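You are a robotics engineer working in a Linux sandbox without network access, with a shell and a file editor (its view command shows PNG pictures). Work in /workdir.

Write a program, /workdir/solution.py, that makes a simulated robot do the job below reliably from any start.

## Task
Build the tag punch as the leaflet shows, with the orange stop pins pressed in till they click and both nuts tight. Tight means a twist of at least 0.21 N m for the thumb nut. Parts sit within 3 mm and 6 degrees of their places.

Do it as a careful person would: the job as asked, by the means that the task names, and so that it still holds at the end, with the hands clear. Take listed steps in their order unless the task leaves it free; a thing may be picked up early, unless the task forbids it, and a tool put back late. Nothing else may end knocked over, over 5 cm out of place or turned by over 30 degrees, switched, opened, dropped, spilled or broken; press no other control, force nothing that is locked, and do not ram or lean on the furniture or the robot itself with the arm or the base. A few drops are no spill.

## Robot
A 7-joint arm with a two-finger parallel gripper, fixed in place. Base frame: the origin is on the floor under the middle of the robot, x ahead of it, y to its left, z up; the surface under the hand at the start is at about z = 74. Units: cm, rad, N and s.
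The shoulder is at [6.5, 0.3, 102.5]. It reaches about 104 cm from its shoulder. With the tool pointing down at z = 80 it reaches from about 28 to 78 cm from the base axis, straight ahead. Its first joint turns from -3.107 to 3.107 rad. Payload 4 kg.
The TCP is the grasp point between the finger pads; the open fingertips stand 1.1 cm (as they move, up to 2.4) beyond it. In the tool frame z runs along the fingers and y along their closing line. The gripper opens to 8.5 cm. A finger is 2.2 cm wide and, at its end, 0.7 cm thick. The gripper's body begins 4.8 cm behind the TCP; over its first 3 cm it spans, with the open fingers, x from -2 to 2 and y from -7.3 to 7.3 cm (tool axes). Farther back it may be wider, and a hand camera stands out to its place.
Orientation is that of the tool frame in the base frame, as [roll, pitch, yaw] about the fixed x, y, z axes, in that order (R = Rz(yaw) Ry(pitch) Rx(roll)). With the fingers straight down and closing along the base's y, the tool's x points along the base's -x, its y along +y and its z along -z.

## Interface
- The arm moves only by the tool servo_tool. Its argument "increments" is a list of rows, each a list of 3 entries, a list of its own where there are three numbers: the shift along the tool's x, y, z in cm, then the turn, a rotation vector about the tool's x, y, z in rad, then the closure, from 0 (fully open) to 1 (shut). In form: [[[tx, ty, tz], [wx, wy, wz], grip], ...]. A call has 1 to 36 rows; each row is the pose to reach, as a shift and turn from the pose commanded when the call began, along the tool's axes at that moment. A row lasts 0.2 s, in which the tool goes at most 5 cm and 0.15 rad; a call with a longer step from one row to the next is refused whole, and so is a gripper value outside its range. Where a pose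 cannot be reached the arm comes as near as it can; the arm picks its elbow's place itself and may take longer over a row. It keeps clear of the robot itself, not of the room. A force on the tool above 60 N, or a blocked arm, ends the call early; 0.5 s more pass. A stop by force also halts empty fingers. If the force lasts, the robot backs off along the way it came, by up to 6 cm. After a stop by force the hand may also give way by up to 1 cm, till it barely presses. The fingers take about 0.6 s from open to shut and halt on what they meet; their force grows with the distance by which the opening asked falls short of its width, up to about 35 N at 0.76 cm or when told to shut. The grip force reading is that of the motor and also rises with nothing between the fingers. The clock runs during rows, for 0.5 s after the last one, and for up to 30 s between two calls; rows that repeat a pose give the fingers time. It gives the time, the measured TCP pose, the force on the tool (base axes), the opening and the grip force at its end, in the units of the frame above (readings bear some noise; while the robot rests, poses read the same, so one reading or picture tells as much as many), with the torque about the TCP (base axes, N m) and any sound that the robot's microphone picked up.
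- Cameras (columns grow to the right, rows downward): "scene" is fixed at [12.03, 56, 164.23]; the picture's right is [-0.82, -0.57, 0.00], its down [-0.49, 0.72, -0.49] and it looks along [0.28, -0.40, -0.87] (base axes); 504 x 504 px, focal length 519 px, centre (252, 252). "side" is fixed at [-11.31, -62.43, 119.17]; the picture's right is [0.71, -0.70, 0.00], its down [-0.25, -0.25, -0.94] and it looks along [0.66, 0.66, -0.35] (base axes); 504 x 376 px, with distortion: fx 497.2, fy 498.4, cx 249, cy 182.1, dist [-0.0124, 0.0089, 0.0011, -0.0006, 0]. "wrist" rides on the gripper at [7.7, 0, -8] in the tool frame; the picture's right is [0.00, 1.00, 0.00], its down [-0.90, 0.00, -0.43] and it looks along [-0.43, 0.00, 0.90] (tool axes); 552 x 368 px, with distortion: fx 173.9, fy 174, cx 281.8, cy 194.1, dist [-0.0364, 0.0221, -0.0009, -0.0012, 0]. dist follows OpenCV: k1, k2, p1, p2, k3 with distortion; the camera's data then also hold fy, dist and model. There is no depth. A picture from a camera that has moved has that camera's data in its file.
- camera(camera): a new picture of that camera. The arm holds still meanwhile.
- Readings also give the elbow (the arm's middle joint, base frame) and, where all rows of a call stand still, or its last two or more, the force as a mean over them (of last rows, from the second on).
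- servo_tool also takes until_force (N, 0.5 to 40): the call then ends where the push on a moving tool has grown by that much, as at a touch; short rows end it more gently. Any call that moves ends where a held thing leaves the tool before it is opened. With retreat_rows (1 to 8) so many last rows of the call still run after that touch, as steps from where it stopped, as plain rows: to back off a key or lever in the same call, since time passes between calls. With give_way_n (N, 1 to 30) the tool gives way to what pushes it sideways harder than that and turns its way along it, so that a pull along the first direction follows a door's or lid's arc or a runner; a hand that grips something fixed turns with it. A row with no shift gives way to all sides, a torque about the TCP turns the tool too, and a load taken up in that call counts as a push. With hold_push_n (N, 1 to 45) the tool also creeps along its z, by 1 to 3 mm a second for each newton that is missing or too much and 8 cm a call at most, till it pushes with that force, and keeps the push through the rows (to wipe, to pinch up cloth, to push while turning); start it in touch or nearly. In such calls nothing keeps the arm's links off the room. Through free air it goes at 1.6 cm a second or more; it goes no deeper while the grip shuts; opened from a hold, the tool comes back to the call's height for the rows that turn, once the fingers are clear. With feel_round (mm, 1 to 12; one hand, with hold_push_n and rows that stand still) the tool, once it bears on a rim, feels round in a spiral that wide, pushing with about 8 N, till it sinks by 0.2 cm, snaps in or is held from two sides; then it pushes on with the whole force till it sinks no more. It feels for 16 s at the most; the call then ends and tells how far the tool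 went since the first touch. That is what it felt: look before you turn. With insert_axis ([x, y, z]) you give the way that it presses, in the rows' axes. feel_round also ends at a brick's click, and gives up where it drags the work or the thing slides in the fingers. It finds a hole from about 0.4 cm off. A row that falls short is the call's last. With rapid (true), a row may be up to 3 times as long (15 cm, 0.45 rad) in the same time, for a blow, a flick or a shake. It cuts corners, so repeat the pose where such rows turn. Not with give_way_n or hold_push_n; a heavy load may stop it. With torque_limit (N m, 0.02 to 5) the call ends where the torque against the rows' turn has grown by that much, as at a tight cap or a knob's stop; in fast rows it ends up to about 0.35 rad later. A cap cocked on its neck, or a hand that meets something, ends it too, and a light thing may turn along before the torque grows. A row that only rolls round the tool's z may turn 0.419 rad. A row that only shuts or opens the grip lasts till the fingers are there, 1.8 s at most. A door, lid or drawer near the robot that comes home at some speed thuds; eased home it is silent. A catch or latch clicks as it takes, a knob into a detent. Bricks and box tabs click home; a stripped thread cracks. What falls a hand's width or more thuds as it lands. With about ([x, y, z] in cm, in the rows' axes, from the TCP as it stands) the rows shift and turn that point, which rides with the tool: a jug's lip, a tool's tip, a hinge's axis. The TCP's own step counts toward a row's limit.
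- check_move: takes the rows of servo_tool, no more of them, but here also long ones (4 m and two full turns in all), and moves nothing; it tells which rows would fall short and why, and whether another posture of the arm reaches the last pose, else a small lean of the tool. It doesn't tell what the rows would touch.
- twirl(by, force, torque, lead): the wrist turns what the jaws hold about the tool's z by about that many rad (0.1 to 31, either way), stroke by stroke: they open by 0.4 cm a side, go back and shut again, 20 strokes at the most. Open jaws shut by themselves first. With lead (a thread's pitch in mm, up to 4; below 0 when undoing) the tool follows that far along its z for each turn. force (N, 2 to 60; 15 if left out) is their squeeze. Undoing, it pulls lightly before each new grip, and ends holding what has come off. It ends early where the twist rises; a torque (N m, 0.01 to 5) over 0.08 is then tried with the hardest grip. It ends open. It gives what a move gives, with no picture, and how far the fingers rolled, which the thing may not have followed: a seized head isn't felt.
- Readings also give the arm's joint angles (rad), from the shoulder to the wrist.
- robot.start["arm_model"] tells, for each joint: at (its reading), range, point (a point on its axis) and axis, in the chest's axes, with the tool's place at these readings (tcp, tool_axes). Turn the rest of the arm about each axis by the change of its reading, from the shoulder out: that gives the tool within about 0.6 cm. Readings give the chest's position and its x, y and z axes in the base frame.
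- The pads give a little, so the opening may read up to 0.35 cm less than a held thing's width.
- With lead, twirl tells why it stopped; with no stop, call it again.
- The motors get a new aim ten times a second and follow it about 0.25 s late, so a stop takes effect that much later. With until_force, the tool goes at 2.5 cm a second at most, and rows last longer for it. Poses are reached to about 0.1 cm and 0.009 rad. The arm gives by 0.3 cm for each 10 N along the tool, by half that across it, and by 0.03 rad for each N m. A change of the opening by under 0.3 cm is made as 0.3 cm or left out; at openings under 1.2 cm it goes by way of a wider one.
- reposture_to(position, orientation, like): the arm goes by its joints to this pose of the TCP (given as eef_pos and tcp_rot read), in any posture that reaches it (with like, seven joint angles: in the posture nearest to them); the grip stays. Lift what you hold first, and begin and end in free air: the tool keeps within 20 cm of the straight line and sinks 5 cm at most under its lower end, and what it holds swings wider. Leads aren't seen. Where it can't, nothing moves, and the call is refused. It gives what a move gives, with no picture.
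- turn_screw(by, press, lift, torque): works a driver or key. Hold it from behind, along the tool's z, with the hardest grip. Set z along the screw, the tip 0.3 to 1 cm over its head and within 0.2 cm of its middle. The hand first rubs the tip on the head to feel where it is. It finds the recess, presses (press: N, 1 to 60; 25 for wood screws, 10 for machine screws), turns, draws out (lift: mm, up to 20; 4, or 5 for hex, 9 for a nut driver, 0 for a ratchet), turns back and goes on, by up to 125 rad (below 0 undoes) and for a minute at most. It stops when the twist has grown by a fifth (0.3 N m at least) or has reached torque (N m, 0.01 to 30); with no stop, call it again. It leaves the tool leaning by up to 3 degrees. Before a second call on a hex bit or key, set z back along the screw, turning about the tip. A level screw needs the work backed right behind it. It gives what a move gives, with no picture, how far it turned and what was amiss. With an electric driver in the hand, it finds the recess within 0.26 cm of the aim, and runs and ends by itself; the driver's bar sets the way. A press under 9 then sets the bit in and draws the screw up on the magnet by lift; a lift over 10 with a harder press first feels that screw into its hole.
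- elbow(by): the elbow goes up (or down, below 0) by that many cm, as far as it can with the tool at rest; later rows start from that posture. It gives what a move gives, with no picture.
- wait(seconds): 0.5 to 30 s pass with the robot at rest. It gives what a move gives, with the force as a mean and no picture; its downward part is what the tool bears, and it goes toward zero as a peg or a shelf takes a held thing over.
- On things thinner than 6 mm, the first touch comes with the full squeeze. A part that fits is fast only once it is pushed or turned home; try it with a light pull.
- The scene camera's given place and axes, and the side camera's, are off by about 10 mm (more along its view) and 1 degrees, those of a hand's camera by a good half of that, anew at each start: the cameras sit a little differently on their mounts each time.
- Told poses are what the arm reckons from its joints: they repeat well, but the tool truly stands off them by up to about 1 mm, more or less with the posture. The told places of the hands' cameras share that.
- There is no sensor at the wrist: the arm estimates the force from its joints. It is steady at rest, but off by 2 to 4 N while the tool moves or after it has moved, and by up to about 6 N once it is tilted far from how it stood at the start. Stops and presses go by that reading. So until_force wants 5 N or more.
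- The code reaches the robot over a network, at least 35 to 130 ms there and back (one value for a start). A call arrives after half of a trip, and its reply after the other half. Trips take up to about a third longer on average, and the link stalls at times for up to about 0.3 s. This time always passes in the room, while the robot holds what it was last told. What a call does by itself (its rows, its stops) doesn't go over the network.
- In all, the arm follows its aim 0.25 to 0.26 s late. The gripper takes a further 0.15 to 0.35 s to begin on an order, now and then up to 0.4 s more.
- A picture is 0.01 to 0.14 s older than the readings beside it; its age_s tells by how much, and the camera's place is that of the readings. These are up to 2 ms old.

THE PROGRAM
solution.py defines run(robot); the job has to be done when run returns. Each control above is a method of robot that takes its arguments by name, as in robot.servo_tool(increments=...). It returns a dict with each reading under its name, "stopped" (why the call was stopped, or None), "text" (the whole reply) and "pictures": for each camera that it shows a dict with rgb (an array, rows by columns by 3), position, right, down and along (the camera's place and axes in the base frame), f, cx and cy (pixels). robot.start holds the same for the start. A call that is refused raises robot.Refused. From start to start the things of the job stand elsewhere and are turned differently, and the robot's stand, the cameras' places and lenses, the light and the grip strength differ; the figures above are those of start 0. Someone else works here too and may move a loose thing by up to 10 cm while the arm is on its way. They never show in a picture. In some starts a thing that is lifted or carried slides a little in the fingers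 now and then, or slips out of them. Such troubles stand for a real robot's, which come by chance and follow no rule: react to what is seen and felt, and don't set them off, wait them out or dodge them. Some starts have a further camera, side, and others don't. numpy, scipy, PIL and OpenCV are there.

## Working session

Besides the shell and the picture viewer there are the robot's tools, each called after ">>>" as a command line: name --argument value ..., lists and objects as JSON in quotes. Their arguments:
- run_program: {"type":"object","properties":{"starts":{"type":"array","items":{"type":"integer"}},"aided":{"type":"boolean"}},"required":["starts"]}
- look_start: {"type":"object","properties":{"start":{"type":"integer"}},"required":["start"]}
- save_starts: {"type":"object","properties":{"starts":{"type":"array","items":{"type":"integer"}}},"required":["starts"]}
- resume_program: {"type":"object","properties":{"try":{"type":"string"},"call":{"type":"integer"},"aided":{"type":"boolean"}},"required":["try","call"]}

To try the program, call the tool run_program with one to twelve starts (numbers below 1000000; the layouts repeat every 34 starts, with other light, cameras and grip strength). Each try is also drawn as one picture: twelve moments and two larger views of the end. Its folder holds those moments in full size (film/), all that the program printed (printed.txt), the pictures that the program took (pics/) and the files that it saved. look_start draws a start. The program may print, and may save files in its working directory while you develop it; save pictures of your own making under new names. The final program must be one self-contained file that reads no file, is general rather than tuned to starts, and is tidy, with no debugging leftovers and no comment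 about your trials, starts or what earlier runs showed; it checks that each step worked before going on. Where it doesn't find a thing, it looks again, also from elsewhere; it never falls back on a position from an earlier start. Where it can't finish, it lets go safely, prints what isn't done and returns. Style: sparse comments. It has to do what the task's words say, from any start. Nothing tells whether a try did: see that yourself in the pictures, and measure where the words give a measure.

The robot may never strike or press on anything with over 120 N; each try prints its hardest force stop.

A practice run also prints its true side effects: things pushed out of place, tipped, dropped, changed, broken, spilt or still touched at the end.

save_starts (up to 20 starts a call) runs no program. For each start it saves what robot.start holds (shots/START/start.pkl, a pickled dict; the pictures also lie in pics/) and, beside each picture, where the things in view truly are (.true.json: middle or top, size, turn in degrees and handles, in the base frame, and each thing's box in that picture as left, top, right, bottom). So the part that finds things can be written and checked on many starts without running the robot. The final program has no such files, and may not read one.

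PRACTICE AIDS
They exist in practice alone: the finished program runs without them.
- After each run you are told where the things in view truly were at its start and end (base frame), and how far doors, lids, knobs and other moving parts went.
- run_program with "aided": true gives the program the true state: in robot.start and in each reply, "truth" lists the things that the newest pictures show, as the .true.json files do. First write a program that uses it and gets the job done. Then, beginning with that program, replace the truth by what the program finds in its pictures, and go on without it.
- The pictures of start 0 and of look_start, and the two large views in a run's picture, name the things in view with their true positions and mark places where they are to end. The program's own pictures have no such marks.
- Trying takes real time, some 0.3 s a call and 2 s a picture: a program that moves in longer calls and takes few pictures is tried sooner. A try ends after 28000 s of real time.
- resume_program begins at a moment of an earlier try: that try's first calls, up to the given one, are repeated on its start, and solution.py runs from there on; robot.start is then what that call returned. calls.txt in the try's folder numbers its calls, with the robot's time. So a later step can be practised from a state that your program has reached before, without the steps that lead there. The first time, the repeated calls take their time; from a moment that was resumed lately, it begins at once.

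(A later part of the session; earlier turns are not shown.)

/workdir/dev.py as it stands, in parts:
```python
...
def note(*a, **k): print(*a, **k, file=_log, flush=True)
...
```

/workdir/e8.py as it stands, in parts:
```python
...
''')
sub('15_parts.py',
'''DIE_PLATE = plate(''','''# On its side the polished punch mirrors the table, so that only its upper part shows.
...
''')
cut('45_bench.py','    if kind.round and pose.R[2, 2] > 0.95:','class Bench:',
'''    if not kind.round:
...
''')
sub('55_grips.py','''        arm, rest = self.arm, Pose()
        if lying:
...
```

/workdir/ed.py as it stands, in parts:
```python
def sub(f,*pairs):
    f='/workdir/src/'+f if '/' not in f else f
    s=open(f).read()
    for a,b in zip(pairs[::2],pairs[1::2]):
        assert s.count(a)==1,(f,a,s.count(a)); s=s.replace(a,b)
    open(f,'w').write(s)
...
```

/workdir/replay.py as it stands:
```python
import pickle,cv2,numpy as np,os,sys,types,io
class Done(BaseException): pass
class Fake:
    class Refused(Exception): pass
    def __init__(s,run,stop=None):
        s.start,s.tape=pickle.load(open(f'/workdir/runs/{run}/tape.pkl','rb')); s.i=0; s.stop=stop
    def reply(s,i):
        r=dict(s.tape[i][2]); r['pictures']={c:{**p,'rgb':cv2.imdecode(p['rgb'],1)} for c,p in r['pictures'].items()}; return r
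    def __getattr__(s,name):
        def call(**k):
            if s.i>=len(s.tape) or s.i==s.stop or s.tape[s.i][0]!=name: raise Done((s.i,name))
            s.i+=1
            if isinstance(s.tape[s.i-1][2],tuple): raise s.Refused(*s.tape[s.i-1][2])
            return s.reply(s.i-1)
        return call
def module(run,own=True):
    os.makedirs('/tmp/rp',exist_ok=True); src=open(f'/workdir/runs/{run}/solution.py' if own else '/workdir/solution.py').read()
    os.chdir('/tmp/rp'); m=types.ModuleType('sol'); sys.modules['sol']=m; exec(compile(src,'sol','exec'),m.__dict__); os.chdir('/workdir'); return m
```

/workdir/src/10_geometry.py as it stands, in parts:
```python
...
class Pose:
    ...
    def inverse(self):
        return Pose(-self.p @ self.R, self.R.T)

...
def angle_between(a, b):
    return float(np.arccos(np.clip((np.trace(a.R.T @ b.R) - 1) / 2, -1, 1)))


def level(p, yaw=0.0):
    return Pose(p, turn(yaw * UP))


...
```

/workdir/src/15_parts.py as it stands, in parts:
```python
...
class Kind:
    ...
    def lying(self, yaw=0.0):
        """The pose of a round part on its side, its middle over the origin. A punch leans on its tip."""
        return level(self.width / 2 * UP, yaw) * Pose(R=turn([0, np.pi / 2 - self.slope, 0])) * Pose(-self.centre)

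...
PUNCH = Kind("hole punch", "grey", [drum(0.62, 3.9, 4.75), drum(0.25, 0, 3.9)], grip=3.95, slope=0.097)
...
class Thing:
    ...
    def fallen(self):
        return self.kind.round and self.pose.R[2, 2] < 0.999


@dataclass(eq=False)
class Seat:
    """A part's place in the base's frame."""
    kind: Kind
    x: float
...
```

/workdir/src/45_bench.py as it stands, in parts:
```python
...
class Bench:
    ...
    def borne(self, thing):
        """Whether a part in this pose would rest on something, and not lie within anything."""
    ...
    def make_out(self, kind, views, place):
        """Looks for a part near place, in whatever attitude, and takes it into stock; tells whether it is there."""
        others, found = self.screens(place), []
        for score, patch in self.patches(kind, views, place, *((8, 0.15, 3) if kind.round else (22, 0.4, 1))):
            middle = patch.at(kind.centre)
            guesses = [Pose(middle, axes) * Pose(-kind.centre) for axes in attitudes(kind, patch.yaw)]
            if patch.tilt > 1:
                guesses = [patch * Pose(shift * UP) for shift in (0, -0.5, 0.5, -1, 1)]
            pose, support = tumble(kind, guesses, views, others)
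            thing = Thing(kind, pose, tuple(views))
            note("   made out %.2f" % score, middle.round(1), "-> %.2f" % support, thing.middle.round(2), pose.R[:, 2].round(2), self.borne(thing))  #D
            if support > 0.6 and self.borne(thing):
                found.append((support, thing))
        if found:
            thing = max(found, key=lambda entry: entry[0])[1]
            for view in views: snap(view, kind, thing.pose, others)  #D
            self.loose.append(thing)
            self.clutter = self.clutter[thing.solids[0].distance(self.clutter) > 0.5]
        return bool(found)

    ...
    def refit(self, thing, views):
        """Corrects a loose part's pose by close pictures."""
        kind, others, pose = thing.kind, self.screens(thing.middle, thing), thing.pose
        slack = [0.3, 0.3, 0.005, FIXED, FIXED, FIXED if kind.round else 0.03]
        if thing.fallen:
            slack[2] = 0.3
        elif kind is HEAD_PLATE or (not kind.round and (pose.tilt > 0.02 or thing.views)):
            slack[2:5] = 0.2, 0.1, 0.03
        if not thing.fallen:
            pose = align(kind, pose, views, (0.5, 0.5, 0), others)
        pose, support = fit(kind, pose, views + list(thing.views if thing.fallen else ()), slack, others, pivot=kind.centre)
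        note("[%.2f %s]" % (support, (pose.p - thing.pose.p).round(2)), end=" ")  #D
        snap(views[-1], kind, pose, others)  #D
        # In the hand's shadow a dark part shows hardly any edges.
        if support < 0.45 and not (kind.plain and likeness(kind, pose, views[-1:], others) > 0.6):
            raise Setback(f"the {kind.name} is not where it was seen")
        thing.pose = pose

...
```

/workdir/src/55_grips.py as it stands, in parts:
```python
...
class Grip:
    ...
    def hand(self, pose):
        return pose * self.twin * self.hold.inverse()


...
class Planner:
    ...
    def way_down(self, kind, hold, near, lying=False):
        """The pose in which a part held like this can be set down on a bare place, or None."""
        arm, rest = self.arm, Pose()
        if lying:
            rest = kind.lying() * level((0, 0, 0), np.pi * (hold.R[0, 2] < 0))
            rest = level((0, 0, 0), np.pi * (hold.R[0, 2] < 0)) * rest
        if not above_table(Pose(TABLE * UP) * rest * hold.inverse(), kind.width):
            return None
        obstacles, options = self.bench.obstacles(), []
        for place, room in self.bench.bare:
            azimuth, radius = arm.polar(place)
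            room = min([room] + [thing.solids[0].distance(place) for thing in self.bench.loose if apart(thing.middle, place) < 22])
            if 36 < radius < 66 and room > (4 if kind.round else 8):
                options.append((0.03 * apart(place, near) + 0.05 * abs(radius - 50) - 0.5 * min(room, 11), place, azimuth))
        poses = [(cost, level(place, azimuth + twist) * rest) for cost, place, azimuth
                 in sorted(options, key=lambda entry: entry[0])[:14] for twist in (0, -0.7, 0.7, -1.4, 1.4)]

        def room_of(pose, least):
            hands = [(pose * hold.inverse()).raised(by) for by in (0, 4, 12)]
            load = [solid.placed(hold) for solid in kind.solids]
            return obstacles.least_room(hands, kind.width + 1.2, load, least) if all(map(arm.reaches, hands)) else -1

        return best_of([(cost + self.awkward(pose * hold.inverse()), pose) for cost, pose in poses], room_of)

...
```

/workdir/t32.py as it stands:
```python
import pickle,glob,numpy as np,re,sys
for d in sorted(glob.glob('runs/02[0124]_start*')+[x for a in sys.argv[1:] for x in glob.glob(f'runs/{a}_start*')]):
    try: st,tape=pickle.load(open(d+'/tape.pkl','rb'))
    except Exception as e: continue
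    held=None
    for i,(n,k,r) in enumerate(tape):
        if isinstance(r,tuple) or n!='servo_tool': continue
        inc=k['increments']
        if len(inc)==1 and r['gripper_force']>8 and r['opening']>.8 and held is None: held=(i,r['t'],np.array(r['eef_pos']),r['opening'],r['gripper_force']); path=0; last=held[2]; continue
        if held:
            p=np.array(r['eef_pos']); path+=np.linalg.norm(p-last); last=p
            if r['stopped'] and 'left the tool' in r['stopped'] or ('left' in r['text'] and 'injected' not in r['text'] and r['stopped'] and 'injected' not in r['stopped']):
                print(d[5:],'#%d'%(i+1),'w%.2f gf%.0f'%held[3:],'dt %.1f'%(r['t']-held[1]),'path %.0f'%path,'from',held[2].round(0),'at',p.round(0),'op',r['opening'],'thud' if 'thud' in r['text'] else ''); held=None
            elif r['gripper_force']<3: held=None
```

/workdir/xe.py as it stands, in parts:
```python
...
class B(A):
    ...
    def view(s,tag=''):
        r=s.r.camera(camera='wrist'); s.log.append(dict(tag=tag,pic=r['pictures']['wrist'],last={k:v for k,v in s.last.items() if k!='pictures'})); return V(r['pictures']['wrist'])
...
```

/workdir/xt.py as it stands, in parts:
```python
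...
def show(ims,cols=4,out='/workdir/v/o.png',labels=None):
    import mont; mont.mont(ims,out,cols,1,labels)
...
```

```bash
cd /workdir && cat src/60_job.py
```

```text
# ---------------------------------------------------------------- the job

class Job:
    def __init__(self, robot):
        self.robot = robot
        self.arm = Arm(robot)
        self.camera = Camera(robot, self.arm)
        self.bench = Bench()
        self.planner = Planner(self.arm, self.bench)
        self.todo = list(SEATS)
        self.held = None
        self.doubt = None  # the kind of part that was last not where it should be, and where that was
        self.rolled = {}  # how far each nut has been turned
        self.views, self.surveys = [], 0

    # ---- getting about

    def load(self, hand=Pose()):
        return [solid.placed(hand) for solid in self.held.solids] if self.held else []

    def safe_height(self, hand):
        """The height of the TCP at which fingers and load pass over the studs."""
        return TABLE + STUD_TOP + 1.5 + hand.p[2] - lowest(self.load() + finger_solids(0), hand)

    def travel(self, goal):
        arm, obstacles = self.arm, self.bench.obstacles()
        for extra in (0, 5, 10, 15, 20):
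            up, down = (arm.shaft(pose, self.safe_height(pose) + extra) for pose in (arm.aim, goal))
            arc = arm.arc(up[-1], down[-1])
            if obstacles.least_room(arc, arm.opening, self.load(), 1.0) >= 1.0:
                break
        arrived = arm.run(up + up[-1:] + arc + down[::-1])
        self.check_hold()
        if not arrived:
            raise Setback("the arm stopped on its way", goal)

    def shift_to(self, goal):
        """Goes straight to a pose close by, or else over the top."""
        arm = self.arm
        hands = between(arm.aim, goal, 1.0)
        if (len(hands) < 13 and abs(arm.twist(goal) - arm.joints[6]) < 2
                and self.bench.obstacles().least_room(hands, arm.opening, enough=AMPLE) >= AMPLE):
            arm.move(goal)
        else:
            self.travel(goal)

    def rise(self, z):
        self.arm.run(self.arm.shaft(self.arm.aim, z))

    def straighten(self):
        """Takes the arm back to its elbow-up posture if it has strayed from it."""
        arm = self.arm
        if arm.joints[1] > -0.1 and abs(arm.joints[2]) < 0.8 and abs(arm.joints[4]) < 2.2:
            return
        note("unwind", arm.joints)  #D
        self.rise(110)
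        azimuth = arm.polar(arm.aim.p)[0]
        for azimuth, radius in ((azimuth, 42), (azimuth, 50), (0.3, 42), (0.3, 50)):
            try:
                return arm.unwind(Pose(arm.point(azimuth, radius, 110), hand_axes(azimuth)))
            except self.robot.Refused:
                continue

    # ---- looking about

    def survey(self):
        """Sweeps the table with the hand camera, each time from somewhat other places; gives close pictures of the base."""
        arm = self.arm
        self.rise(108)
        self.straighten()
        azimuths = np.radians([-45, -12, 21, 54, 87]) + (0, 0.2, -0.15)[self.surveys % 3]
        if arm.polar(arm.aim.p)[0] > 0.4:
            azimuths = azimuths[::-1]
        self.surveys += 1
        self.views = []
        for radius, lean, sweep in ((42, 0, azimuths), (56, 0.45, azimuths[::-1])):
            for azimuth in sweep:
                arm.run(arm.arc(arm.aim, Pose(arm.point(azimuth, radius, 108), hand_axes(azimuth, lean))))
                self.views.append(self.camera.look())
        first = self.bench.base is None
        self.bench.lay_out(self.views)
        # Close pictures of the base from several sides also settle how the camera sits on the hand.
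        close = self.look_round(self.bench.base.middle, 16.5)
        self.bench.refit_base(self.views + close, calibrate=first)
        note("mount", self.camera.mount.p, turn_of(self.camera.mount.R))  #D
        return close

    def look_round(self, place, height):
        """Pictures of a place from four sides."""
        arm, obstacles, views = self.arm, self.bench.obstacles(), []
        for twist in np.copysign(1, arm.joints[6]) * np.array([2.2, 0.75, -0.75, -2.2]):
            heading = arm.polar(place)[0] + twist
            hands = [arm.drawn_in(Pose((*place[:2], TABLE + z), hand_axes(heading)).moved(-2 * flat(heading)))
                     for z in (height, 16.5, 24)]
            hand = next((hand for hand in hands if arm.reaches(hand) and obstacles.room(hand, arm.opening) > 1.5), None)
            if hand:
                self.shift_to(hand)
                views.append(self.camera.look())
        return views

    def round_up(self, kind):
        """Searches for the parts of a kind if one has gone astray or none is known."""
        bench, near = self.bench, self.bench.base.middle
        wanted = sum(seat.kind is kind for seat in self.todo)

        def known():
            return [thing for thing in bench.loose if thing.kind is kind]

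        leads = [thing.middle for thing in known()]
        if self.doubt and self.doubt[0] is kind:
            near, bench.loose = self.doubt[1], [thing for thing in bench.loose if thing.kind is not kind]
        self.doubt = None
        if known():
            return
        self.arm.jaws(8.5)
        visited = []
        for place in sorted(leads, key=lambda lead: apart(lead, near)) + [near] + bench.leads(kind, self.views, near):
            if len(known()) < wanted and len(visited) < 8 and all(apart(place, other) > 4 for other in visited):
                visited.append(place)
                note("\n  search at", place.round(1), "#%d" % len(_tape))  #D
                views = self.look_round(place, 9)
                while len(views) > 1 and len(known()) < wanted and bench.make_out(kind, views, place):
                    pass
        if not known():
            self.doubt = kind, near
            raise Setback(f"a {kind.name} is nowhere to be seen")

    # ---- taking a part

    def fetch(self, seat):
        """Takes a part for this seat. One that has fallen over or lies awkwardly is first set down elsewhere."""
        kind, planner = seat.kind, self.planner
        self.round_up(kind)
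        for _ in range(4):
            self.straighten()
            things = sorted((thing for thing in self.bench.loose if thing.kind is kind),
                            key=lambda thing: apart(thing.middle, self.bench.base.middle))
            for thing in things:
                grip = planner.to_seat(thing, seat)
                if grip:
                    return self.take(thing, grip)
            for thing in things:
                grip = planner.to_table(thing, False) or (thing.fallen and planner.to_table(thing, True))
                if grip:
                    self.take(thing, grip)
                    self.set_down()
                    break
            else:
                break
        self.doubt = kind, things[0].middle
        raise Setback(f"no {kind.name} lies where the fingers can take it")

    def take(self, thing, grip):
        arm, kind = self.arm, thing.kind
        self.doubt = kind, thing.middle
        note("at", thing.pose.p.round(1), "lean %.1f/%.1f along %.1f gap %.2f twist %.1f" % (grip.hand(thing.pose).tilt, np.arcsin(grip.hold.R[0, 2]), grip.hold.inverse().at((0, 0, finger_reach(kind.width)))[0], (grip.opening - kind.width) / 2, arm.twist(grip.hand(thing.pose))), end=" ")  #D
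        arm.jaws(grip.opening)
        self.travel(arm.drawn_in(grip.hand(thing.pose).raised(9)))
        views = [self.camera.look()]
        self.bench.refit(thing, views)
        closing = grip.hand(thing.pose).R[:, 1]
        off = (1.2 + (kind.width if thing.fallen else kind.height - kind.grip)) * unit(UP - closing * closing[2])
        arm.move(grip.hand(thing.pose).moved(off), step=1.5)
        views.append(self.camera.look())
        self.bench.refit(thing, views)
        grasp = grip.hand(thing.pose)
        arm.move(grasp.moved(off))
        if not arm.ease(grasp):
            if np.linalg.norm(arm.pose.p - grasp.p) > 0.3:
                raise Setback(f"the fingers met something on the way to the {kind.name}", grasp)
            arm.line(arm.aim.raised(0.1))
        self.bench.refit(thing, views + [self.camera.look()] * 2)
        arm.jaws(kind.width - kind.squeeze)
        if not -0.6 < arm.opening - kind.width < 0.25:
            arm.jaws(grip.opening)
            raise Setback(f"the fingers did not get the {kind.name}", grasp)
        x, _, z = arm.pose.local(thing.middle)
        self.held = Thing(kind, Pose((x, 0, z), grip.hold.R) * Pose(-kind.centre))
        self.bench.loose.remove(thing)
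        self.doubt = None
        note("open", arm.opening, "held", (self.held.pose.p - grip.hold.p).round(2))  #D
        arm.line(arm.aim.raised(4), step=0.6)
        self.check_hold()

    def check_hold(self):
        arm = self.arm
        if not self.held:
            return
        if arm.reply["stopped"]:
            arm.read(self.robot.wait(seconds=1))
        if arm.opening < self.held.kind.width - 0.75 or arm.reply["gripper_force"] < 3:
            kind, self.held = self.held.kind, None
            self.doubt = kind, arm.pose.p
            raise Setback(f"the {kind.name} slipped out of the fingers")

    def measure_hold(self, view):
        """Corrects the held part's pose in the hand; it may have slid or swung between the pads."""
        kind, before = self.held.kind, self.held.pose
        others, expected = self.bench.screens(view.hand.p), view.hand * before
        pose, support = fit(kind, expected, [view], [0.15, 0.15, 0.005, 0.02, 0.02, 0.02], others, pivot=kind.centre)
        slack = [0.1, 0.1, 0.3, 0.02, 0.1, 0.02]
        slid = max((fit(kind, guess, [view], slack, others, reaches, kind.centre) for guess, reaches in
                    ((align(kind, expected, [view], (0, 0, 0.9), others), (2, 1.5, 1.5)), (expected, WIDE))),
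                   key=lambda entry: entry[1])
        note("hold[%.2f %s %s | %.2f %s %.2f]" % (support, expected.local(pose.p).round(2), turn_of(expected.R.T @ pose.R).round(3), slid[1], expected.local(slid[0].p).round(2), turn_of(expected.R.T @ slid[0].R)[1]), end=" ")  #D
        if slid[1] > max(support + 0.2, 0.6):
            self.held.pose = view.hand.inverse() * slid[0]
            note("SLID", end=" ")  #D
        else:
            self.held.pose = view.hand.inverse() * (Pose(pose.p, expected.R) if kind.round else pose)
        snap(view, kind, view.hand * self.held.pose, others)  #D

    def set_down(self):
        """Sets the held part down on a bare place, upright if the hold allows."""
        arm, kind = self.arm, self.held.kind
        pose = (self.planner.way_down(kind, self.held.pose, arm.pose.p)
                or self.planner.way_down(kind, self.held.pose, arm.pose.p, lying=True))
        if pose is None:
            raise Setback(f"there is no place to set the {kind.name} down")
        note("\n  set down at", pose.p.round(1), "tilt %.1f twist %.1f" % (pose.tilt, arm.twist(pose * self.held.pose.inverse())), end=" ")  #D
        self.travel((pose * self.held.pose.inverse()).raised(4))
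        if pose.tilt < 0.1:
            self.measure_hold(self.camera.look())
        hand = pose * self.held.pose.inverse()
        arm.move(hand.raised(1.2), step=1)
        self.lower_and_open(hand.p[2] - 1)
        self.bench.loose.append(Thing(kind, pose))

    def lower_and_open(self, floor):
        arm = self.arm
        idle = arm.force[2]
        arm.ease(arm.aim.raised(min(floor + 1.4 - arm.aim.p[2], -0.1)))
        while arm.force[2] - idle < 4.5 and arm.aim.p[2] > floor:
            if not arm.line(arm.aim.raised(-0.15), touching=True):
                break
        note("down %.2f F%s" % (arm.pose.p[2] - floor - 1, arm.force.round()))  #D
        self.check_hold()
        self.release()

    def release(self):
        arm = self.arm
        arm.relax()
        arm.jaws(self.held.kind.width + 0.8)
        self.held = None
        arm.move(arm.aim.raised(2.5), step=0.8)

    # ---- fitting it

    def place(self, seat):
        arm, bench, kind = self.arm, self.bench, seat.kind
        arm.clicked = False
        spin = self.planner.way_in(seat, self.held.pose, kind.width + 0.8)
        if spin is None:
            raise Setback(f"there is no room to bring the {kind.name} in")

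        def hand(z):
            return bench.base.pose * seat.pose(z, spin) * self.held.pose.inverse()

        note("  spin %.2f twist %.1f" % (spin, arm.twist(hand(0))), end=" ")  #D
        over = seat.gates[0] + 3.5 if seat.gates[0] == BASE_TOP else STUD_TOP + 1.5
        ready = hand(over)
        if seat.gates[0] > BASE_TOP:
            obstacles, side = bench.obstacles(), bench.base.pose.R[:, 1]
            sides = sorted((side, -side), key=lambda way: way @ ready.R[:, 0])
            ready = next((pose for pose in (ready.moved(7 * way) for way in sides)
                          if arm.reaches(pose) and obstacles.room(pose, arm.opening, self.load()) > 1.0), ready)
        self.travel(arm.drawn_in(ready))
        view = self.camera.look()
        self.measure_hold(view)
        bench.refit_base([view], self.load(view.hand))
        arm.move(arm.drawn_in(hand(over)))
        arm.move(hand(seat.gates[0] + 0.6), step=1.2, rest=1)
        if seat.gates[0] == BASE_TOP:
            view = self.camera.look()
            bench.refit_base([view], self.load(view.hand))
        stops = [gate + 0.3 for gate in seat.gates[1:]] + [seat.z + seat.drop]
        for gate, stop in zip(seat.gates, stops):
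            self.thread(seat, hand, gate, stop)
        self.release()
        if not bench.filled(seat, [self.camera.look()]):
            self.doubt = kind, arm.pose.p
            raise Setback(f"the {kind.name} is not seen in its seat")

    def thread(self, seat, hand, gate, stop):
        """Pecks about till the held part passes the height gate, then lowers it to stop."""
        arm, kind = self.arm, seat.kind

        def depth():
            return gate - self.bench.base.pose.local((arm.pose * self.held.pose).p)[2]

        for k in range(12):
            offset = 0.6 * seat.catch * np.sqrt(k) * flat(2.4 * k)
            arm.line(hand(gate + 0.3).moved(offset), step=0.3, rest=1)
            arm.line(hand(gate - 0.3).moved(offset), step=0.15, touching=True)
            if kind is PIN:
                arm.press(hand(gate).p + offset, min(24, 0.6 * arm.reply["gripper_force"]), hand(stop).p[2])
            self.check_hold()
            note("(%.1f %.1f %.1f F%.0f)" % (*(10 * (hand(gate) * self.held.pose).local((arm.pose * self.held.pose).p)), arm.force[2]), end="")  #D
            if kind is PIN:
                if arm.clicked or depth() > 0.22:
                    return
            elif depth() > 0.13:
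                arrived = arm.ease(hand(stop).moved(offset), limit=10, step=0.3 if gate - stop < 1.5 else 0.5)
                note("->%.2f F%s" % (gate - depth(), arm.force.round()), end=" ")  #D
                if arrived or (depth() > 0.6 and gate == seat.gates[-1] and kind is not BUTTON):
                    return
                if depth() > 0.6:
                    break
            arm.line(hand(gate + 0.3).moved(offset), step=0.3, touching=True)
        raise Setback(f"the {kind.name} did not go in")

    def over_seat(self, seat, z, opening):
        """The upright hand with its fingertips at the height z over a seat."""
        hold = Pose((z - seat.z - seat.drop + finger_reach(opening)) * UP, hand_axes(0)).inverse()
        spin = self.planner.way_in(seat, hold, opening + 0.8)
        if spin is None:
            raise Setback(f"there is no room over the {seat.kind.name}")
        return self.bench.base.pose * seat.pose(seat.z + seat.drop, spin) * hold.inverse()

    def finish(self, seat):
        """Books a part that is seen in its seat; a pin that has not clicked yet is pressed home first."""
        if seat.kind is PIN and not self.arm.clicked:
            self.press_home(seat)
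        self.doubt, self.arm.clicked = None, False
        self.todo.remove(seat)
        self.bench.fitted.append(Thing(seat.kind, seat.pose(seat.z)))

    def press_home(self, seat):
        """Presses a pin with the shut fingertips till it clicks."""
        arm = self.arm
        home = self.over_seat(seat, seat.z + PIN.height, 0)
        arm.move(arm.aim.raised(1))
        arm.jaws(0)
        self.shift_to(home.raised(1.5))
        for _ in range(3):
            arm.move(home.raised(0.8), step=0.4, rest=1)
            arm.press(home.p, 46, home.p[2] - 0.3)
            done = arm.clicked or arm.pose.p[2] < home.p[2] + 0.12
            arm.line(home.raised(2), step=0.5)
            if done:
                return
        raise Setback("the stop pin did not click")

    # ---- the nuts

    def turn_nut(self, seat):
        """Gives a nut up to two turns; tells whether it was tight already."""
        arm, rolled = self.arm, self.rolled.get(seat, 0.0)
        self.straighten()
        arm.jaws(NUT.width + 1.0)
        z = max(NUT_TIGHT, seat.z - rolled * LEAD / (2 * np.pi))
        self.shift_to(self.over_seat(seat, z + NUT.grip, NUT.width).raised(2.5))
        view = self.camera.look()
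        self.bench.refit_base([view])
        seen = self.bench.sighted(seat, [view], z)
        grasp = self.over_seat(seat, z + NUT.grip, NUT.width)
        arm.move(grasp.raised(2.5), rest=1)
        if not arm.ease(grasp):
            raise Setback("the fingers met something on the way to the thumb nut", grasp)
        turned, tight = arm.twirl(12)
        self.rolled[seat] = rolled + turned
        note("twirl(%.1f z%.2f %s)" % (rolled + turned, arm.pose.p[2] - grasp.p[2] + z, arm.reply["stopped"]), np.round(arm.joints, 1))  #D
        if tight and rolled + turned < 22 and seen and seen > NUT_TIGHT + 0.3:
            self.rolled[seat] = max(0.0, rolled + turned - arm.twirl(-4)[0])
            tight = False
        arm.jaws(NUT.width + 1.0)
        arm.move(arm.aim.raised(3.5), step=0.8)
        return tight and turned < 1.5

    def tighten(self):
        """Turns the nuts by turns, so that the head plate stays level, till neither gives any more."""
        firm = 0
        for seat in SEATS[-2:] * 9:
            firm = firm + 1 if self.turn_nut(seat) else 0
            if firm == 2:
                return
        raise Setback("the thumb nuts do not come tight")

    # ---- keeping on

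    def withdraw(self):
        """Lifts the hand clear. A part that sticks on the way is left where it is."""
        arm = self.arm
        arm.aim = arm.pose
        top = self.safe_height(arm.pose)
        if self.held and apart(arm.pose.p, self.bench.base.middle) < 12 and arm.pose.p[2] < top - 1:
            if not arm.ease(arm.aim.raised(top - 1 - arm.aim.p[2]), limit=12) and arm.pose.p[2] < top - 2:
                self.doubt = self.held.kind, arm.pose.p
                self.release()
        self.rise(top)
        self.check_hold()

    def recover(self):
        """Gets the hand clear and finds everything anew. A part that got away may have dropped into its seat."""
        self.withdraw()
        if self.held:
            self.set_down()
        close, self.arm.clicked = self.survey(), False
        if self.doubt:
            for seat in [seat for seat in self.todo if seat.kind is self.doubt[0]]:
                if self.bench.filled(seat, close):
                    self.finish(seat)
        self.bench.take_stock(self.views, [seat.kind for seat in self.todo])

    def build(self):
        """Fits the parts in order and tightens the nuts; gives what is not done."""
        troubled, failures = True, 0
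        while failures < 8:
            try:
                if troubled:
                    note("\nrecover t%.0f #%d" % (self.arm.reply["t"], len(_tape)), end=" ")  #D
                    self.recover()
                    troubled = False
                note("\n%s t%.0f #%d" % (self.todo[0].kind.name if self.todo else "tighten", self.arm.reply["t"], len(_tape)), end=" ")  #D
                if not self.todo:
                    self.tighten()
                    return []
                seat = self.todo[0]
                self.fetch(seat)
                self.place(seat)
                self.finish(seat)
                failures, self.planner.shunned = 0, []
            except (Setback, self.robot.Refused) as setback:
                print(f"Setback: {setback}.")
                note("\n  SETBACK #%d" % len(_tape), setback, extra(self.arm.reply))  #D
                troubled, failures = True, failures + (1 if self.todo else 3)
                self.planner.shunned += filter(None, [getattr(setback, "hand", None)])
        return [seat.kind.name for seat in self.todo] + ["tightening the nuts"]

    def leave(self):
        try:
            if self.held:
                self.lower_and_open(TABLE)
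        except Setback as setback:
            print(f"Setback: {setback}.")
        self.rise(104)


def run(robot):
    job = Job(robot)
    undone = job.build()
    job.leave()
    print("Not done: " + ", ".join(undone) if undone else "The tag punch is built.")
```

```bash
cd /workdir && cat > e9.py <<'EOF'
from ed import *
sub('55_grips.py', '''            rest = kind.lying() * level((0, 0, 0), np.pi * (hold.R[0, 2] < 0))
            rest = level((0, 0, 0), np.pi * (hold.R[0, 2] < 0)) * rest
''', '''            about = np.pi * (hold.R[0, 2] < 0)
            rest = kind.lying(about) * level((0, 0, 0), about)
''')
sub('15_parts.py', '''        return self.kind.round and self.pose.R[2, 2] < 0.999
''', '''        return self.kind.round and self.pose.R[2, 2] < 0.999

    @property
    def clarity(self):
        """The share of its edges that can be expected to show."""
        return 0.6 if self.kind is PUNCH and self.pose.tilt > 1 else 1.0
''')
sub('45_bench.py', "if support > 0.6 and self.borne(thing):", "if support > 0.6 * thing.clarity and self.borne(thing):",
    "if support < 0.45 and not (kind.plain", "if support < 0.45 * thing.clarity and not (kind.plain")
sub('60_job.py', "slack = [0.1, 0.1, 0.3, 0.02, 0.1, 0.02]", "slack = [0.04, 0.1, 0.3, 0.02, 0.1, 0.02]",
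 '''            self.held.pose = view.hand.inverse() * slid[0]
            note("SLID", end=" ")  #D
        else:
            self.held.pose = view.hand.inverse() * (Pose(pose.p, expected.R) if kind.round else pose)
''', '''            pose = slid[0]
            note("SLID", end=" ")  #D
        elif kind.round and not (kind is PUNCH and angle_between(pose, expected) > 0.03):
            pose = Pose(pose.p, expected.R)
        self.held.pose = view.hand.inverse() * pose
''')
EOF
cat ed.py; python3 e9.py && python3 build.py && cat t33.py t40.py t42.py; cat dev_collect.py
```

```text
def sub(f,*pairs):
    f='/workdir/src/'+f if '/' not in f else f
    s=open(f).read()
    for a,b in zip(pairs[::2],pairs[1::2]):
        assert s.count(a)==1,(f,a,s.count(a)); s=s.replace(a,b)
    open(f,'w').write(s)
def cut(f,a,b,new):
    f='/workdir/src/'+f
    s=open(f).read(); i=s.index(a); j=s.index(b,i) if b else len(s)
    open(f,'w').write(s[:i]+new+s[j:])
dev 1769 lines
# offline: make_out on close views vs truth
from t23 import *
import xt,copy
from multiprocessing import Pool
def setup(s):
    run=f'024_start{s}'; d=pickle.load(open(f'runs/{run}/collect.pkl','rb'))
    v,bench,_=moment(run,d['close'][0][1][0]); return run,d,v.camera,bench
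def one(s):
    run,d,cam,bench=setup(s); out=[]; xt.note=lambda *a,**k:None
    f,_=load_run(run); arm=Arm(f); xt._tape=[]
    sv=[moment(run,n,cam)[0] for n in d['second']]
    plan=Plan(sv,(35,10),85,.5,bench.leaflet.solids); bench.bare=plan.bare_places(bench.outline)
    rest=[x.kind for x in SEATS[len(bench.fitted):]]; bench.take_stock(sv,rest); loose=list(bench.loose)
    for t,ns in d['close']:
        kind=KIND(t['name']); c=np.array(t['centre']); views=[moment(run,n,cam)[0] for n in ns]
        known=[x for x in loose if x.kind is kind and apart(x.middle,c)<1.2]
        bench.loose=[x for x in loose if x not in known]; n0=len(bench.loose); t0=time.time()
        L=bench.leads(kind,sv,c); rank=next((i for i,p in enumerate(L) if apart(p,c)<3),None)
        ok=bench.make_out(kind,views,c); th=bench.loose[-1] if ok else None
        line=f"{s} {t['name'][:12]:12s} {np.round(c-(0,0,74),1)} tilt{t['tilt']:4d} stock{len(known)} lead{rank} "
        if th:
            mid=th.pose.at((0,0,kind.height/2)); line+='err %s tilt %d'%(np.round(mid-c,1),np.degrees(np.arccos(th.pose.R[2,2])))
            seat=next(x for x in SEATS[len(bench.fitted):] if x.kind is kind); pl=Planner(arm,bench)
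            line+=' '+('seat' if pl.to_seat(th,seat) else 'up' if pl.to_table(th,False) else 'lie' if pl.to_table(th,True) else 'NOGRIP')
        else: line+='MISSED'
        im=overlay(views[0],[(kind,th.pose if th else Pose(c-kind.centre))],(),150,14)
        out.append((line+' %.0fs'%(time.time()-t0),im))
    return out
if __name__=='__main__':
    with Pool(2) as p: R=sum(p.map(one,[int(a) for a in sys.argv[1:]] or (27,28,29,30,31,32,33,8,10)),[])
    for i,(l,_) in enumerate(R):
        if not ('stock1' in l and ' seat' in l and 'tilt 0' in l): print(i,l)
    show([im for _,im in R],10,labels=[str(i) for i in range(len(R))])
# first surveys offline: stock vs truth, and a plan for every part
from t39 import *
def one(a):
    s,run=a; log=[]
    xt.note=lambda *a,**k:log.append(' '.join(map(str,a)))
    f,cam,V,close=first_views(run); b=Bench(); t0=time.time()
    try:
        b.lay_out(V); b.refit_base(V+close,calibrate=True); del log[:]
        b.take_stock(V,[x.kind for x in SEATS])
    except Setback as e: return f'{s} {e}'
    T=true_things(s); worst=max((min([apart(t.middle,u.middle) for u in b.loose+[b.base] if u.kind.name==t.kind.name],default=9),t.kind.name) for t in T)
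    out=f'{s} n{len(b.loose)} worst {worst[0]:.2f} {worst[1]} t{time.time()-t0:.0f}'
    pickle.dump(dict(log=log,base=(b.base.pose.p,b.base.pose.R),leaflet=(b.leaflet.pose.p,b.leaflet.pose.R),loose=[(t.kind.name,(t.pose.p,t.pose.R)) for t in b.loose],clutter=b.clutter,bare=b.bare,outline=b.outline,start={k:v for k,v in f.start.items() if k!='pictures'}),open(f'v/bench{s}.pkl','wb'))
    xt._cache.clear()
    return out+' '+' '.join(l.strip() for l in log if any(k in l for k in ('block','washer')))
if __name__=='__main__':
    R=runs(); S=[int(a) for a in sys.argv[1:]] or sorted(R)
    with Pool(2) as p:
        for l in p.imap(one,[(k,R[k]) for k in S]): print(l)
from t39 import *
def bench_of(s):
    d=pickle.load(open(f'v/bench{s}.pkl','rb')); b=Bench()
    b.base=Thing(BASE,Pose(*d['base'])); b.leaflet=Thing(LEAFLET,Pose(*d['leaflet'])); b.loose=[Thing(KIND(k),Pose(*p)) for k,p in d['loose']]
    b.clutter,b.bare,b.outline=d['clutter'],d['bare'],d['outline']
    arm=Arm(types.SimpleNamespace(start=d['start'])); return b,arm
def one(s):
    b,arm=bench_of(s); pl=Planner(arm,b); out=f'{s}:'; t0=time.time()
    for seat in SEATS:
        kind=seat.kind
        things=sorted((t for t in b.loose if t.kind is kind),key=lambda t:apart(t.middle,b.base.middle))
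        th=g=None
        for th in things:
            g=pl.to_seat(th,seat)
            if g: break
        if not g:
            out+=f' [{kind.name} '+('missing' if th is None else 'VIA TABLE' if pl.to_table(th,False) else 'NOGRIP')+']'
        else:
            h=g.hand(th.pose); tip=g.hold.inverse().at((0,0,finger_reach(kind.width))); lean=np.arcsin(g.hold.R[0,2])
            room=min(b.obstacles(th).least_room(arm.shaft(h,TABLE+18),g.opening),b.obstacles(th).room(h,kind.width)+.25)
            dz=tip[2]-kind.grip-1.1*abs(np.sin(lean))
            if abs(lean)>.05 or room<AMPLE or abs(tip[0])>1 or dz>.1 or g.opening-kind.width<1: out+=' [%s l%.1f x%.1f z%.1f gap%.2f room%.2f]'%(kind.name.split()[0 if not kind.round else -1],lean,tip[0],dz,(g.opening-kind.width)/2,room)
        if th: b.loose.remove(th)
        b.fitted.append(Thing(kind,seat.pose(seat.z)))
    return out+' t%.0f'%(time.time()-t0)
if __name__=='__main__':
    S=[int(a) for a in sys.argv[1:]] or sorted(runs())
    with Pool(2) as p:
        for l in p.imap(one,S): print(l)

_normal = _run
def _run(robot):
    if start_of(robot) in (21, 22, 24):
        n = [0]; rec = Job.recover
        def recover(s, seats):
            n[0] += 1
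            if n[0] > 4: raise KeyError('enough')
            rec(s, seats)
        Job.recover = recover; Job.tighten = lambda s: None
        return _normal(robot)
    rng = np.random.default_rng(start_of(robot))
    job = Job(robot); bench = job.bench; out = dict(drops=[], close=[])
    job.survey([s.kind for s in SEATS]); out['first'] = [v.n for v in job.views]
    stage = int(rng.choice([0, 0, 3, 6, 9, 12]))
    try:
        for seat in SEATS[:stage]:
            job.fetch(seat); job.place(seat); job.finish(seat)
    except Setback as e:
        note('stage', e); job.withdraw()
    rest = SEATS[len(bench.fitted):]
    want = [s for s in rest if rng.random() < (.8 if s.kind in (PUNCH, PIN) else .55 if s.kind.round else .25)]
    for seat in rng.permutation(want)[:10]:
        things = [t for t in bench.loose if t.kind is seat.kind]
        if not things: continue
        thing = things[int(rng.integers(len(things)))]
        grip = job.planner.to_seat(thing, seat)
        if not grip: continue
        n = int(rng.integers(3, 24)); note('\n' + seat.kind.name, 'drop after', n, end=' ')
        line = job.arm.line
        def armed(goal, step=2.5, **k):
            if job.held and step == .6: _drop[0] = n
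            return line(goal, step, **k)
        job.arm.line = armed
        try:
            job.straighten(); job.take(thing, grip)
            spin = job.planner.way_in(seat, job.held.pose, 3) or 0
            job.travel(job.arm.drawn_in(bench.base.pose * seat.pose(13.6 if seat.gates[0] > 3 else 6, spin) * job.held.pose.inverse()))
            job.arm.jaws(seat.kind.width + 1.6); job.check_hold()
        except Setback as e:
            note(e)
        job.arm.line = line; _drop[0] = None; job.held = None
        out['drops'].append((seat.kind.name, thing.middle, job.arm.pose.p, len(_tape)))
        job.arm.aim = job.arm.pose; job.rise(TABLE + 17)
    job.arm.jaws(8.5)
    known = list(bench.loose); clutter = bench.clutter
    job.survey([s.kind for s in rest]); out['second'] = [v.n for v in job.views]
    truth = {}
    for v in job.views:
        for t in _tape[v.n - 1][2].get('truth') or []:
            truth[t['name'], tuple(np.round(t['centre']))] = t
    out['truth'] = list(truth.values()); out['known'] = [(t.kind.name, (t.pose.p, t.pose.R)) for t in known]
    _pickle.dump(out, open('collect.pkl', 'wb'))
    names = {d[0] for d in out['drops']}
    for t in truth.values():
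        c = np.array(t['centre'])
        if t['name'] in names and c[2] > 73 and all(apart(c, k.middle) > .6 for k in known + bench.stack() if k.kind.name == t['name']):
            try: out['close'].append((t, [v.n for v in job.look_round(c, 9)]))
            except Setback as e: note(e)
    for kind in (PIN, NUT):
        count = sum(d[0] == kind.name for d in out['drops'])
        if count:
            bench.loose = [t for t in bench.loose if t.kind is not kind] + [t for t in known if t.kind is kind]
            for c in bench.leads(kind, job.views, bench.base.middle)[:count]:
                try: out['close'].append((dict(name=kind.name, centre=list(c), tilt=-1), [v.n for v in job.look_round(c, 9)]))
                except Setback as e: note(e)
    _pickle.dump(out, open('collect.pkl', 'wb'))
    print(stage, len(out['drops']), len(out['close']))
```

```bash
cd /workdir && time timeout 570 python3 t33.py 2>&1 | tail -50
```

```text
1 27 die button   [38.2 29.8  0.8] tilt  90 stock1 lead0 err [-0.1 -0.1 -0. ] tilt 89 up 8s
3 27 die button   [25.1 38.3  0.8] tilt  90 stock0 lead0 err [-0.1 -0.  -0. ] tilt 90 up 6s
5 27 hole punch   [38.5 38.2  2.7] tilt  84 stock0 leadNone MISSED 4s
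6 27 washer       [31.7 47.5 10.1] tilt   6 stock0 lead1 MISSED 3s
7 27 spacer colla [42.3 36.   2.6] tilt   0 stock0 lead0 err [-0. -0. -0.] tilt 5 seat 5s
9 27 thumb nut    [20.4 45.4  0.3] tilt  -1 stock0 lead0 MISSED 3s
11 28 hole punch   [55.6 45.3  0.5] tilt  84 stock0 lead0 err [-0.  -0.1 -0.1] tilt 84 NOGRIP 7s
12 28 hole punch   [42.3 31.8  3.2] tilt  71 stock0 leadNone MISSED 5s
13 28 rubber sprin [34.6 49.   1.4] tilt  90 stock0 lead0 err [-0.1 -0.1 -0. ] tilt 90 up 24s
14 28 rubber sprin [45.1 38.   4.2] tilt   0 stock0 lead0 err [-0.1 -0.1 -0.4] tilt 0 seat 4s
19 29 die button   [34.2 -1.8  0.8] tilt  90 stock0 lead0 err [-0.1  0.2 -0. ] tilt 89 lie 6s
20 29 hole punch   [49.2 -1.5  2.7] tilt  84 stock0 leadNone MISSED 4s
22 29 washer       [54.2 13.9  0.2] tilt   0 stock0 lead0 err [-0.   0.1 -0. ] tilt 0 seat 3s
23 29 spacer colla [46.5 11.1  2.6] tilt   0 stock0 leadNone err [-0.1  0.1  0. ] tilt 0 seat 4s
24 29 stop pin     [49.1  5.4  2.8] tilt  -1 stock0 lead0 err [0.4 0.1 0. ] tilt 89 lie 6s
25 30 hole punch   [47.4 39.   0.5] tilt  84 stock0 lead0 err [ 0.1 -0.1 -0.1] tilt 84 NOGRIP 7s
28 30 die button   [29.7 32.5  0.8] tilt  90 stock0 lead0 err [ 0. -0. -0.] tilt 89 up 7s
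30 30 spacer colla [32.5 42.2  0.4] tilt   0 stock0 lead0 err [ 0.1  0.  -0. ] tilt 0 seat 3s
32 30 rubber sprin [41.  65.9  1.4] tilt  90 stock0 lead0 err [ 0. -0.  0.] tilt 87 up 4s
35 31 hole punch   [29.4 40.   3.2] tilt  99 stock0 leadNone MISSED 4s
38 31 rubber sprin [37.3 46.7  1.4] tilt  90 stock0 lead0 err [ 0.1  0.1 -0. ] tilt 90 up 13s
40 31 thumb nut    [16.5 56.5  0.8] tilt  -1 stock0 lead0 MISSED 2s
41 32 hole punch   [27.9 61.5  0.5] tilt  84 stock0 lead0 err [-0.   0.1 -0.1] tilt 84 lie 9s
43 32 hole punch   [28.8 37.1  0.5] tilt  84 stock0 lead0 err [-0.   0.1 -0.1] tilt 84 NOGRIP 6s
44 33 hole punch   [44.1 27.8  0.5] tilt  84 stock0 lead0 err [ 0.   0.1 -0.1] tilt 84 NOGRIP 5s
45 33 hole punch   [26.6 38.9  0.5] tilt  84 stock0 lead0 err [-0.1  0.1 -0.1] tilt 84 up 5s
46 33 thumb nut    [40.6 47.4  2.3] tilt  -1 stock0 leadNone MISSED 3s
50 8 washer       [30.2 61.2  0.2] tilt 180 stock0 lead0 err [-0.1  0.  -0. ] tilt 0 seat 4s
52 8 thumb nut    [44.  41.6  3.8] tilt  -1 stock0 lead0 MISSED 3s
53 8 thumb nut    [33.8 53.3  1.3] tilt  -1 stock0 lead4 MISSED 3s
54 10 punch plate  [35.5 62.1  0.6] tilt   1 stock1 lead0 err [ 0.   0.1 -0. ] tilt 1 seat 7s
56 10 hole punch   [41.8 49.4  5.4] tilt  15 stock0 lead1 err [ 0.1 -0.  -0.1] tilt 14 seat 5s
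59 10 thumb nut    [45.6 47.4  5.8] tilt  -1 stock0 lead0 MISSED 3s
real	3m6.742s
user	5m47.651s
sys	0m1.415s
```

```bash
cd /workdir && cat t34.py; cat t43.py; cat xt.py; python3 t32.py 2>&1 | tail -40
```

```text
from t33 import *
def cases():
    C=[]
    for s in (27,28,29,30,31,32,33,8,10):
        d=pickle.load(open(f'runs/024_start{s}/collect.pkl','rb')); C+=[(s,t,ns) for t,ns in d['close']]
    return C
def crop(v,c,r=40,size=170):
    u=v.project(np.array([c],float))[0]; S=size/(2*r); M=np.array([[S,0,size/2-S*u[0]],[0,S,size/2-S*u[1]]])
    return cv2.warpAffine(np.clip(255*(v.image[...,::-1]/255)**.8,0,255).astype(np.uint8),M,(size,size),flags=cv2.INTER_CUBIC)
if __name__=='__main__':
    C=cases(); ims=[]; lab=[]
    for i in map(int,sys.argv[1:]):
        s,t,ns=C[i]
        for n in ns: ims.append(crop(moment(f'024_start{s}',n)[0],t['centre'])); lab.append(str(i))
    show(ims,8,labels=lab)
from t34 import *
import xt
C=cases(); ims=[]
for i in map(int,sys.argv[1:]):
    s,t,ns=C[i]; run,d,cam,bench=setup(s); xt._tape=[]; xt.note=print
    kind=KIND(t['name']); c=np.array(t['centre']); views=[moment(run,n,cam)[0] for n in ns]
    sv=[moment(run,n,cam)[0] for n in d['second']]
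    bench.loose=[x for x in bench.loose if not(x.kind is kind and apart(x.middle,c)<3)]
    print(i,t); bench.leads(kind,sv,c)
    tum=xt.tumble; got=[]
    def T(*a):
        r=tum(*a); got.append(r); print('      fit',fit(kind,r[0],views,[FIXED]*6,a[3],(1.5,))[1],'like',likeness(kind,r[0],views,a[3])); return r
    xt.tumble=T; bench.make_out(kind,views,c); xt.tumble=tum
    p=max(got,key=lambda r:r[1])[0] if got else Pose(c)
    ims+=[overlay(v,[(kind,p)],(),200,14) for v in views]
show(ims,8)
import glob,pickle,sys,types
for _f in sorted(glob.glob('/workdir/src/[1-8]*.py')): exec(compile(open(_f).read(),_f,'exec'))
sys.path.insert(0,'/workdir')
note=print
def snap(*a): pass
np.set_printoptions(precision=3,suppress=True,linewidth=170)
def extra(L):
    return [l[:200] for l in L['text'].split('\n') if l.split(':')[0] not in ('t','eef_pos','tcp_rot','wrist_force','ft_torque','opening','gripper_force','joint angles','elbow','chest position','chest axes') and not l.startswith('joints allow')]
def fake_camera(start):
    if not isinstance(start,dict): start=pickle.load(open(f'/workdir/shots/{start}/start.pkl','rb'))
    r=types.SimpleNamespace(start=start); c=Camera(r,Arm(r)); c.hands=[Pose((7.72,-.007,-7.966),np.array([[0,1,0],[-.9026,0,-.4305],[-.4305,0,.9026]]).T).inverse()]; return c
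def overlay(view,items,others=(),size=420,pad=10):
    U=[view.project(view.edges(k,p,others)[0]) for k,p in items]; u=np.vstack(U)
    if not len(u): return np.zeros((50,50,3),np.uint8)
    lo=np.clip(u.min(0)-pad,0,None).astype(int); hi=np.minimum(u.max(0)+pad,[552,368]).astype(int)
    S=min(12,size/max(hi-lo))
    im=np.clip(255*(view.image[lo[1]:hi[1],lo[0]:hi[0],::-1]/255)**.8,0,255).astype(np.uint8)
    im=cv2.resize(im,None,fx=S,fy=S,interpolation=cv2.INTER_CUBIC)
    for w in (u-lo+.5)*S: cv2.circle(im,(int(w[0]),int(w[1])),1,(255,0,255),-1)
    return im
def show(ims,cols=4,out='/workdir/v/o.png',labels=None):
    import mont; mont.mont(ims,out,cols,1,labels)
import replay as _rp
_cache={}
def KIND(name): return next(v for v in globals().values() if isinstance(v,Kind) and v.name==name)
def load_run(run):
    if run not in _cache: _cache[run]=(_rp.Fake(run),pickle.load(open((glob.glob(f'/workdir/runs/{run}/states.pkl')+[f'/workdir/v/st_{run}.pkl'])[0],'rb')))
    return _cache[run]
def moment(run,n,camera=None):
    """view, bench, held as they were when picture n (1-based call) was taken"""
    f,st=load_run(run); e=st[n]
    if camera is None: camera=fake_camera(f.start); camera.hands=[Pose(*e['to_hand'])]; camera.mount=Pose(*e['mount'])
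    held=e['held'] and Thing(KIND(e['held'][0]),Pose(*e['held'][1]))
    v=View(f.reply(n-1)['pictures']['wrist'],camera,e['opening']); v.n=n; v.load=[s.placed(v.hand) for s in held.solids] if held else []
    b=Bench(); b.outline=e['outline']; b.clutter=e['clutter']
    if e['base']: b.base=Thing(BASE,Pose(*e['base'])); b.leaflet=Thing(LEAFLET,Pose(*e['leaflet']))
    b.fitted=[Thing(KIND(k),Pose(*p)) for k,p in e['fitted']]; b.loose=[Thing(KIND(k),Pose(*p)) for k,p in e['loose']]
    return v,b,held
021_start14 #450 w2.40 gf45 dt 2.6 path 4 from [71. 25. 78.] at [71. 25. 82.] op 0.0 
021_start3 #297 w2.61 gf14 dt 3.5 path 14 from [32. 80. 77.] at [32. 79. 91.] op 2.37 
021_start3 #367 w2.61 gf13 dt 4.3 path 14 from [32. 80. 77.] at [32. 76. 91.] op 2.19 thud
021_start3 #699 w3.99 gf40 dt 155.3 path 428 from [64.  8. 77.] at [45. 44. 87.] op 2.97 
021_start7 #87 w1.60 gf33 dt 1.8 path 4 from [41. 62. 77.] at [41. 62. 81.] op 0.0 
021_start7 #634 w2.96 gf33 dt 76.6 path 157 from [45. 78. 77.] at [ 42.  21. 108.] op 0.0 thud
022_start11 #499 w2.88 gf37 dt 1.9 path 4 from [ 8. 46. 77.] at [ 8. 46. 81.] op 0.0 
022_start14 #186 w4.00 gf45 dt 6.6 path 36 from [59. 38. 78.] at [52.  7. 90.] op 2.96 thud
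022_start14 #278 w4.00 gf45 dt 2.7 path 4 from [ 66. -25.  78.] at [ 66. -25.  82.] op 2.96 
022_start14 #564 w2.99 gf45 dt 4.5 path 16 from [60. 23. 77.] at [55. 18. 90.] op 0.0 thud
022_start3 #510 w2.40 gf41 dt 5.0 path 26 from [33. 71. 78.] at [35. 52. 90.] op 0.0 thud
024_start24 #41 w1.57 gf42 dt 4.0 path 14 from [36. 32. 77.] at [36. 34. 91.] op 0.0 thud
024_start24 #371 w3.99 gf43 dt 8.3 path 39 from [13. 63. 78.] at [34. 47. 90.] op 0.0 
024_start29 #41 w1.61 gf30 dt 3.5 path 13 from [ 45. -12.  77.] at [ 45. -12.  90.] op 0.0 
024_start8 #304 w2.40 gf44 dt 1.2 path 2 from [31. 67. 78.] at [31. 67. 80.] op 0.0 
```

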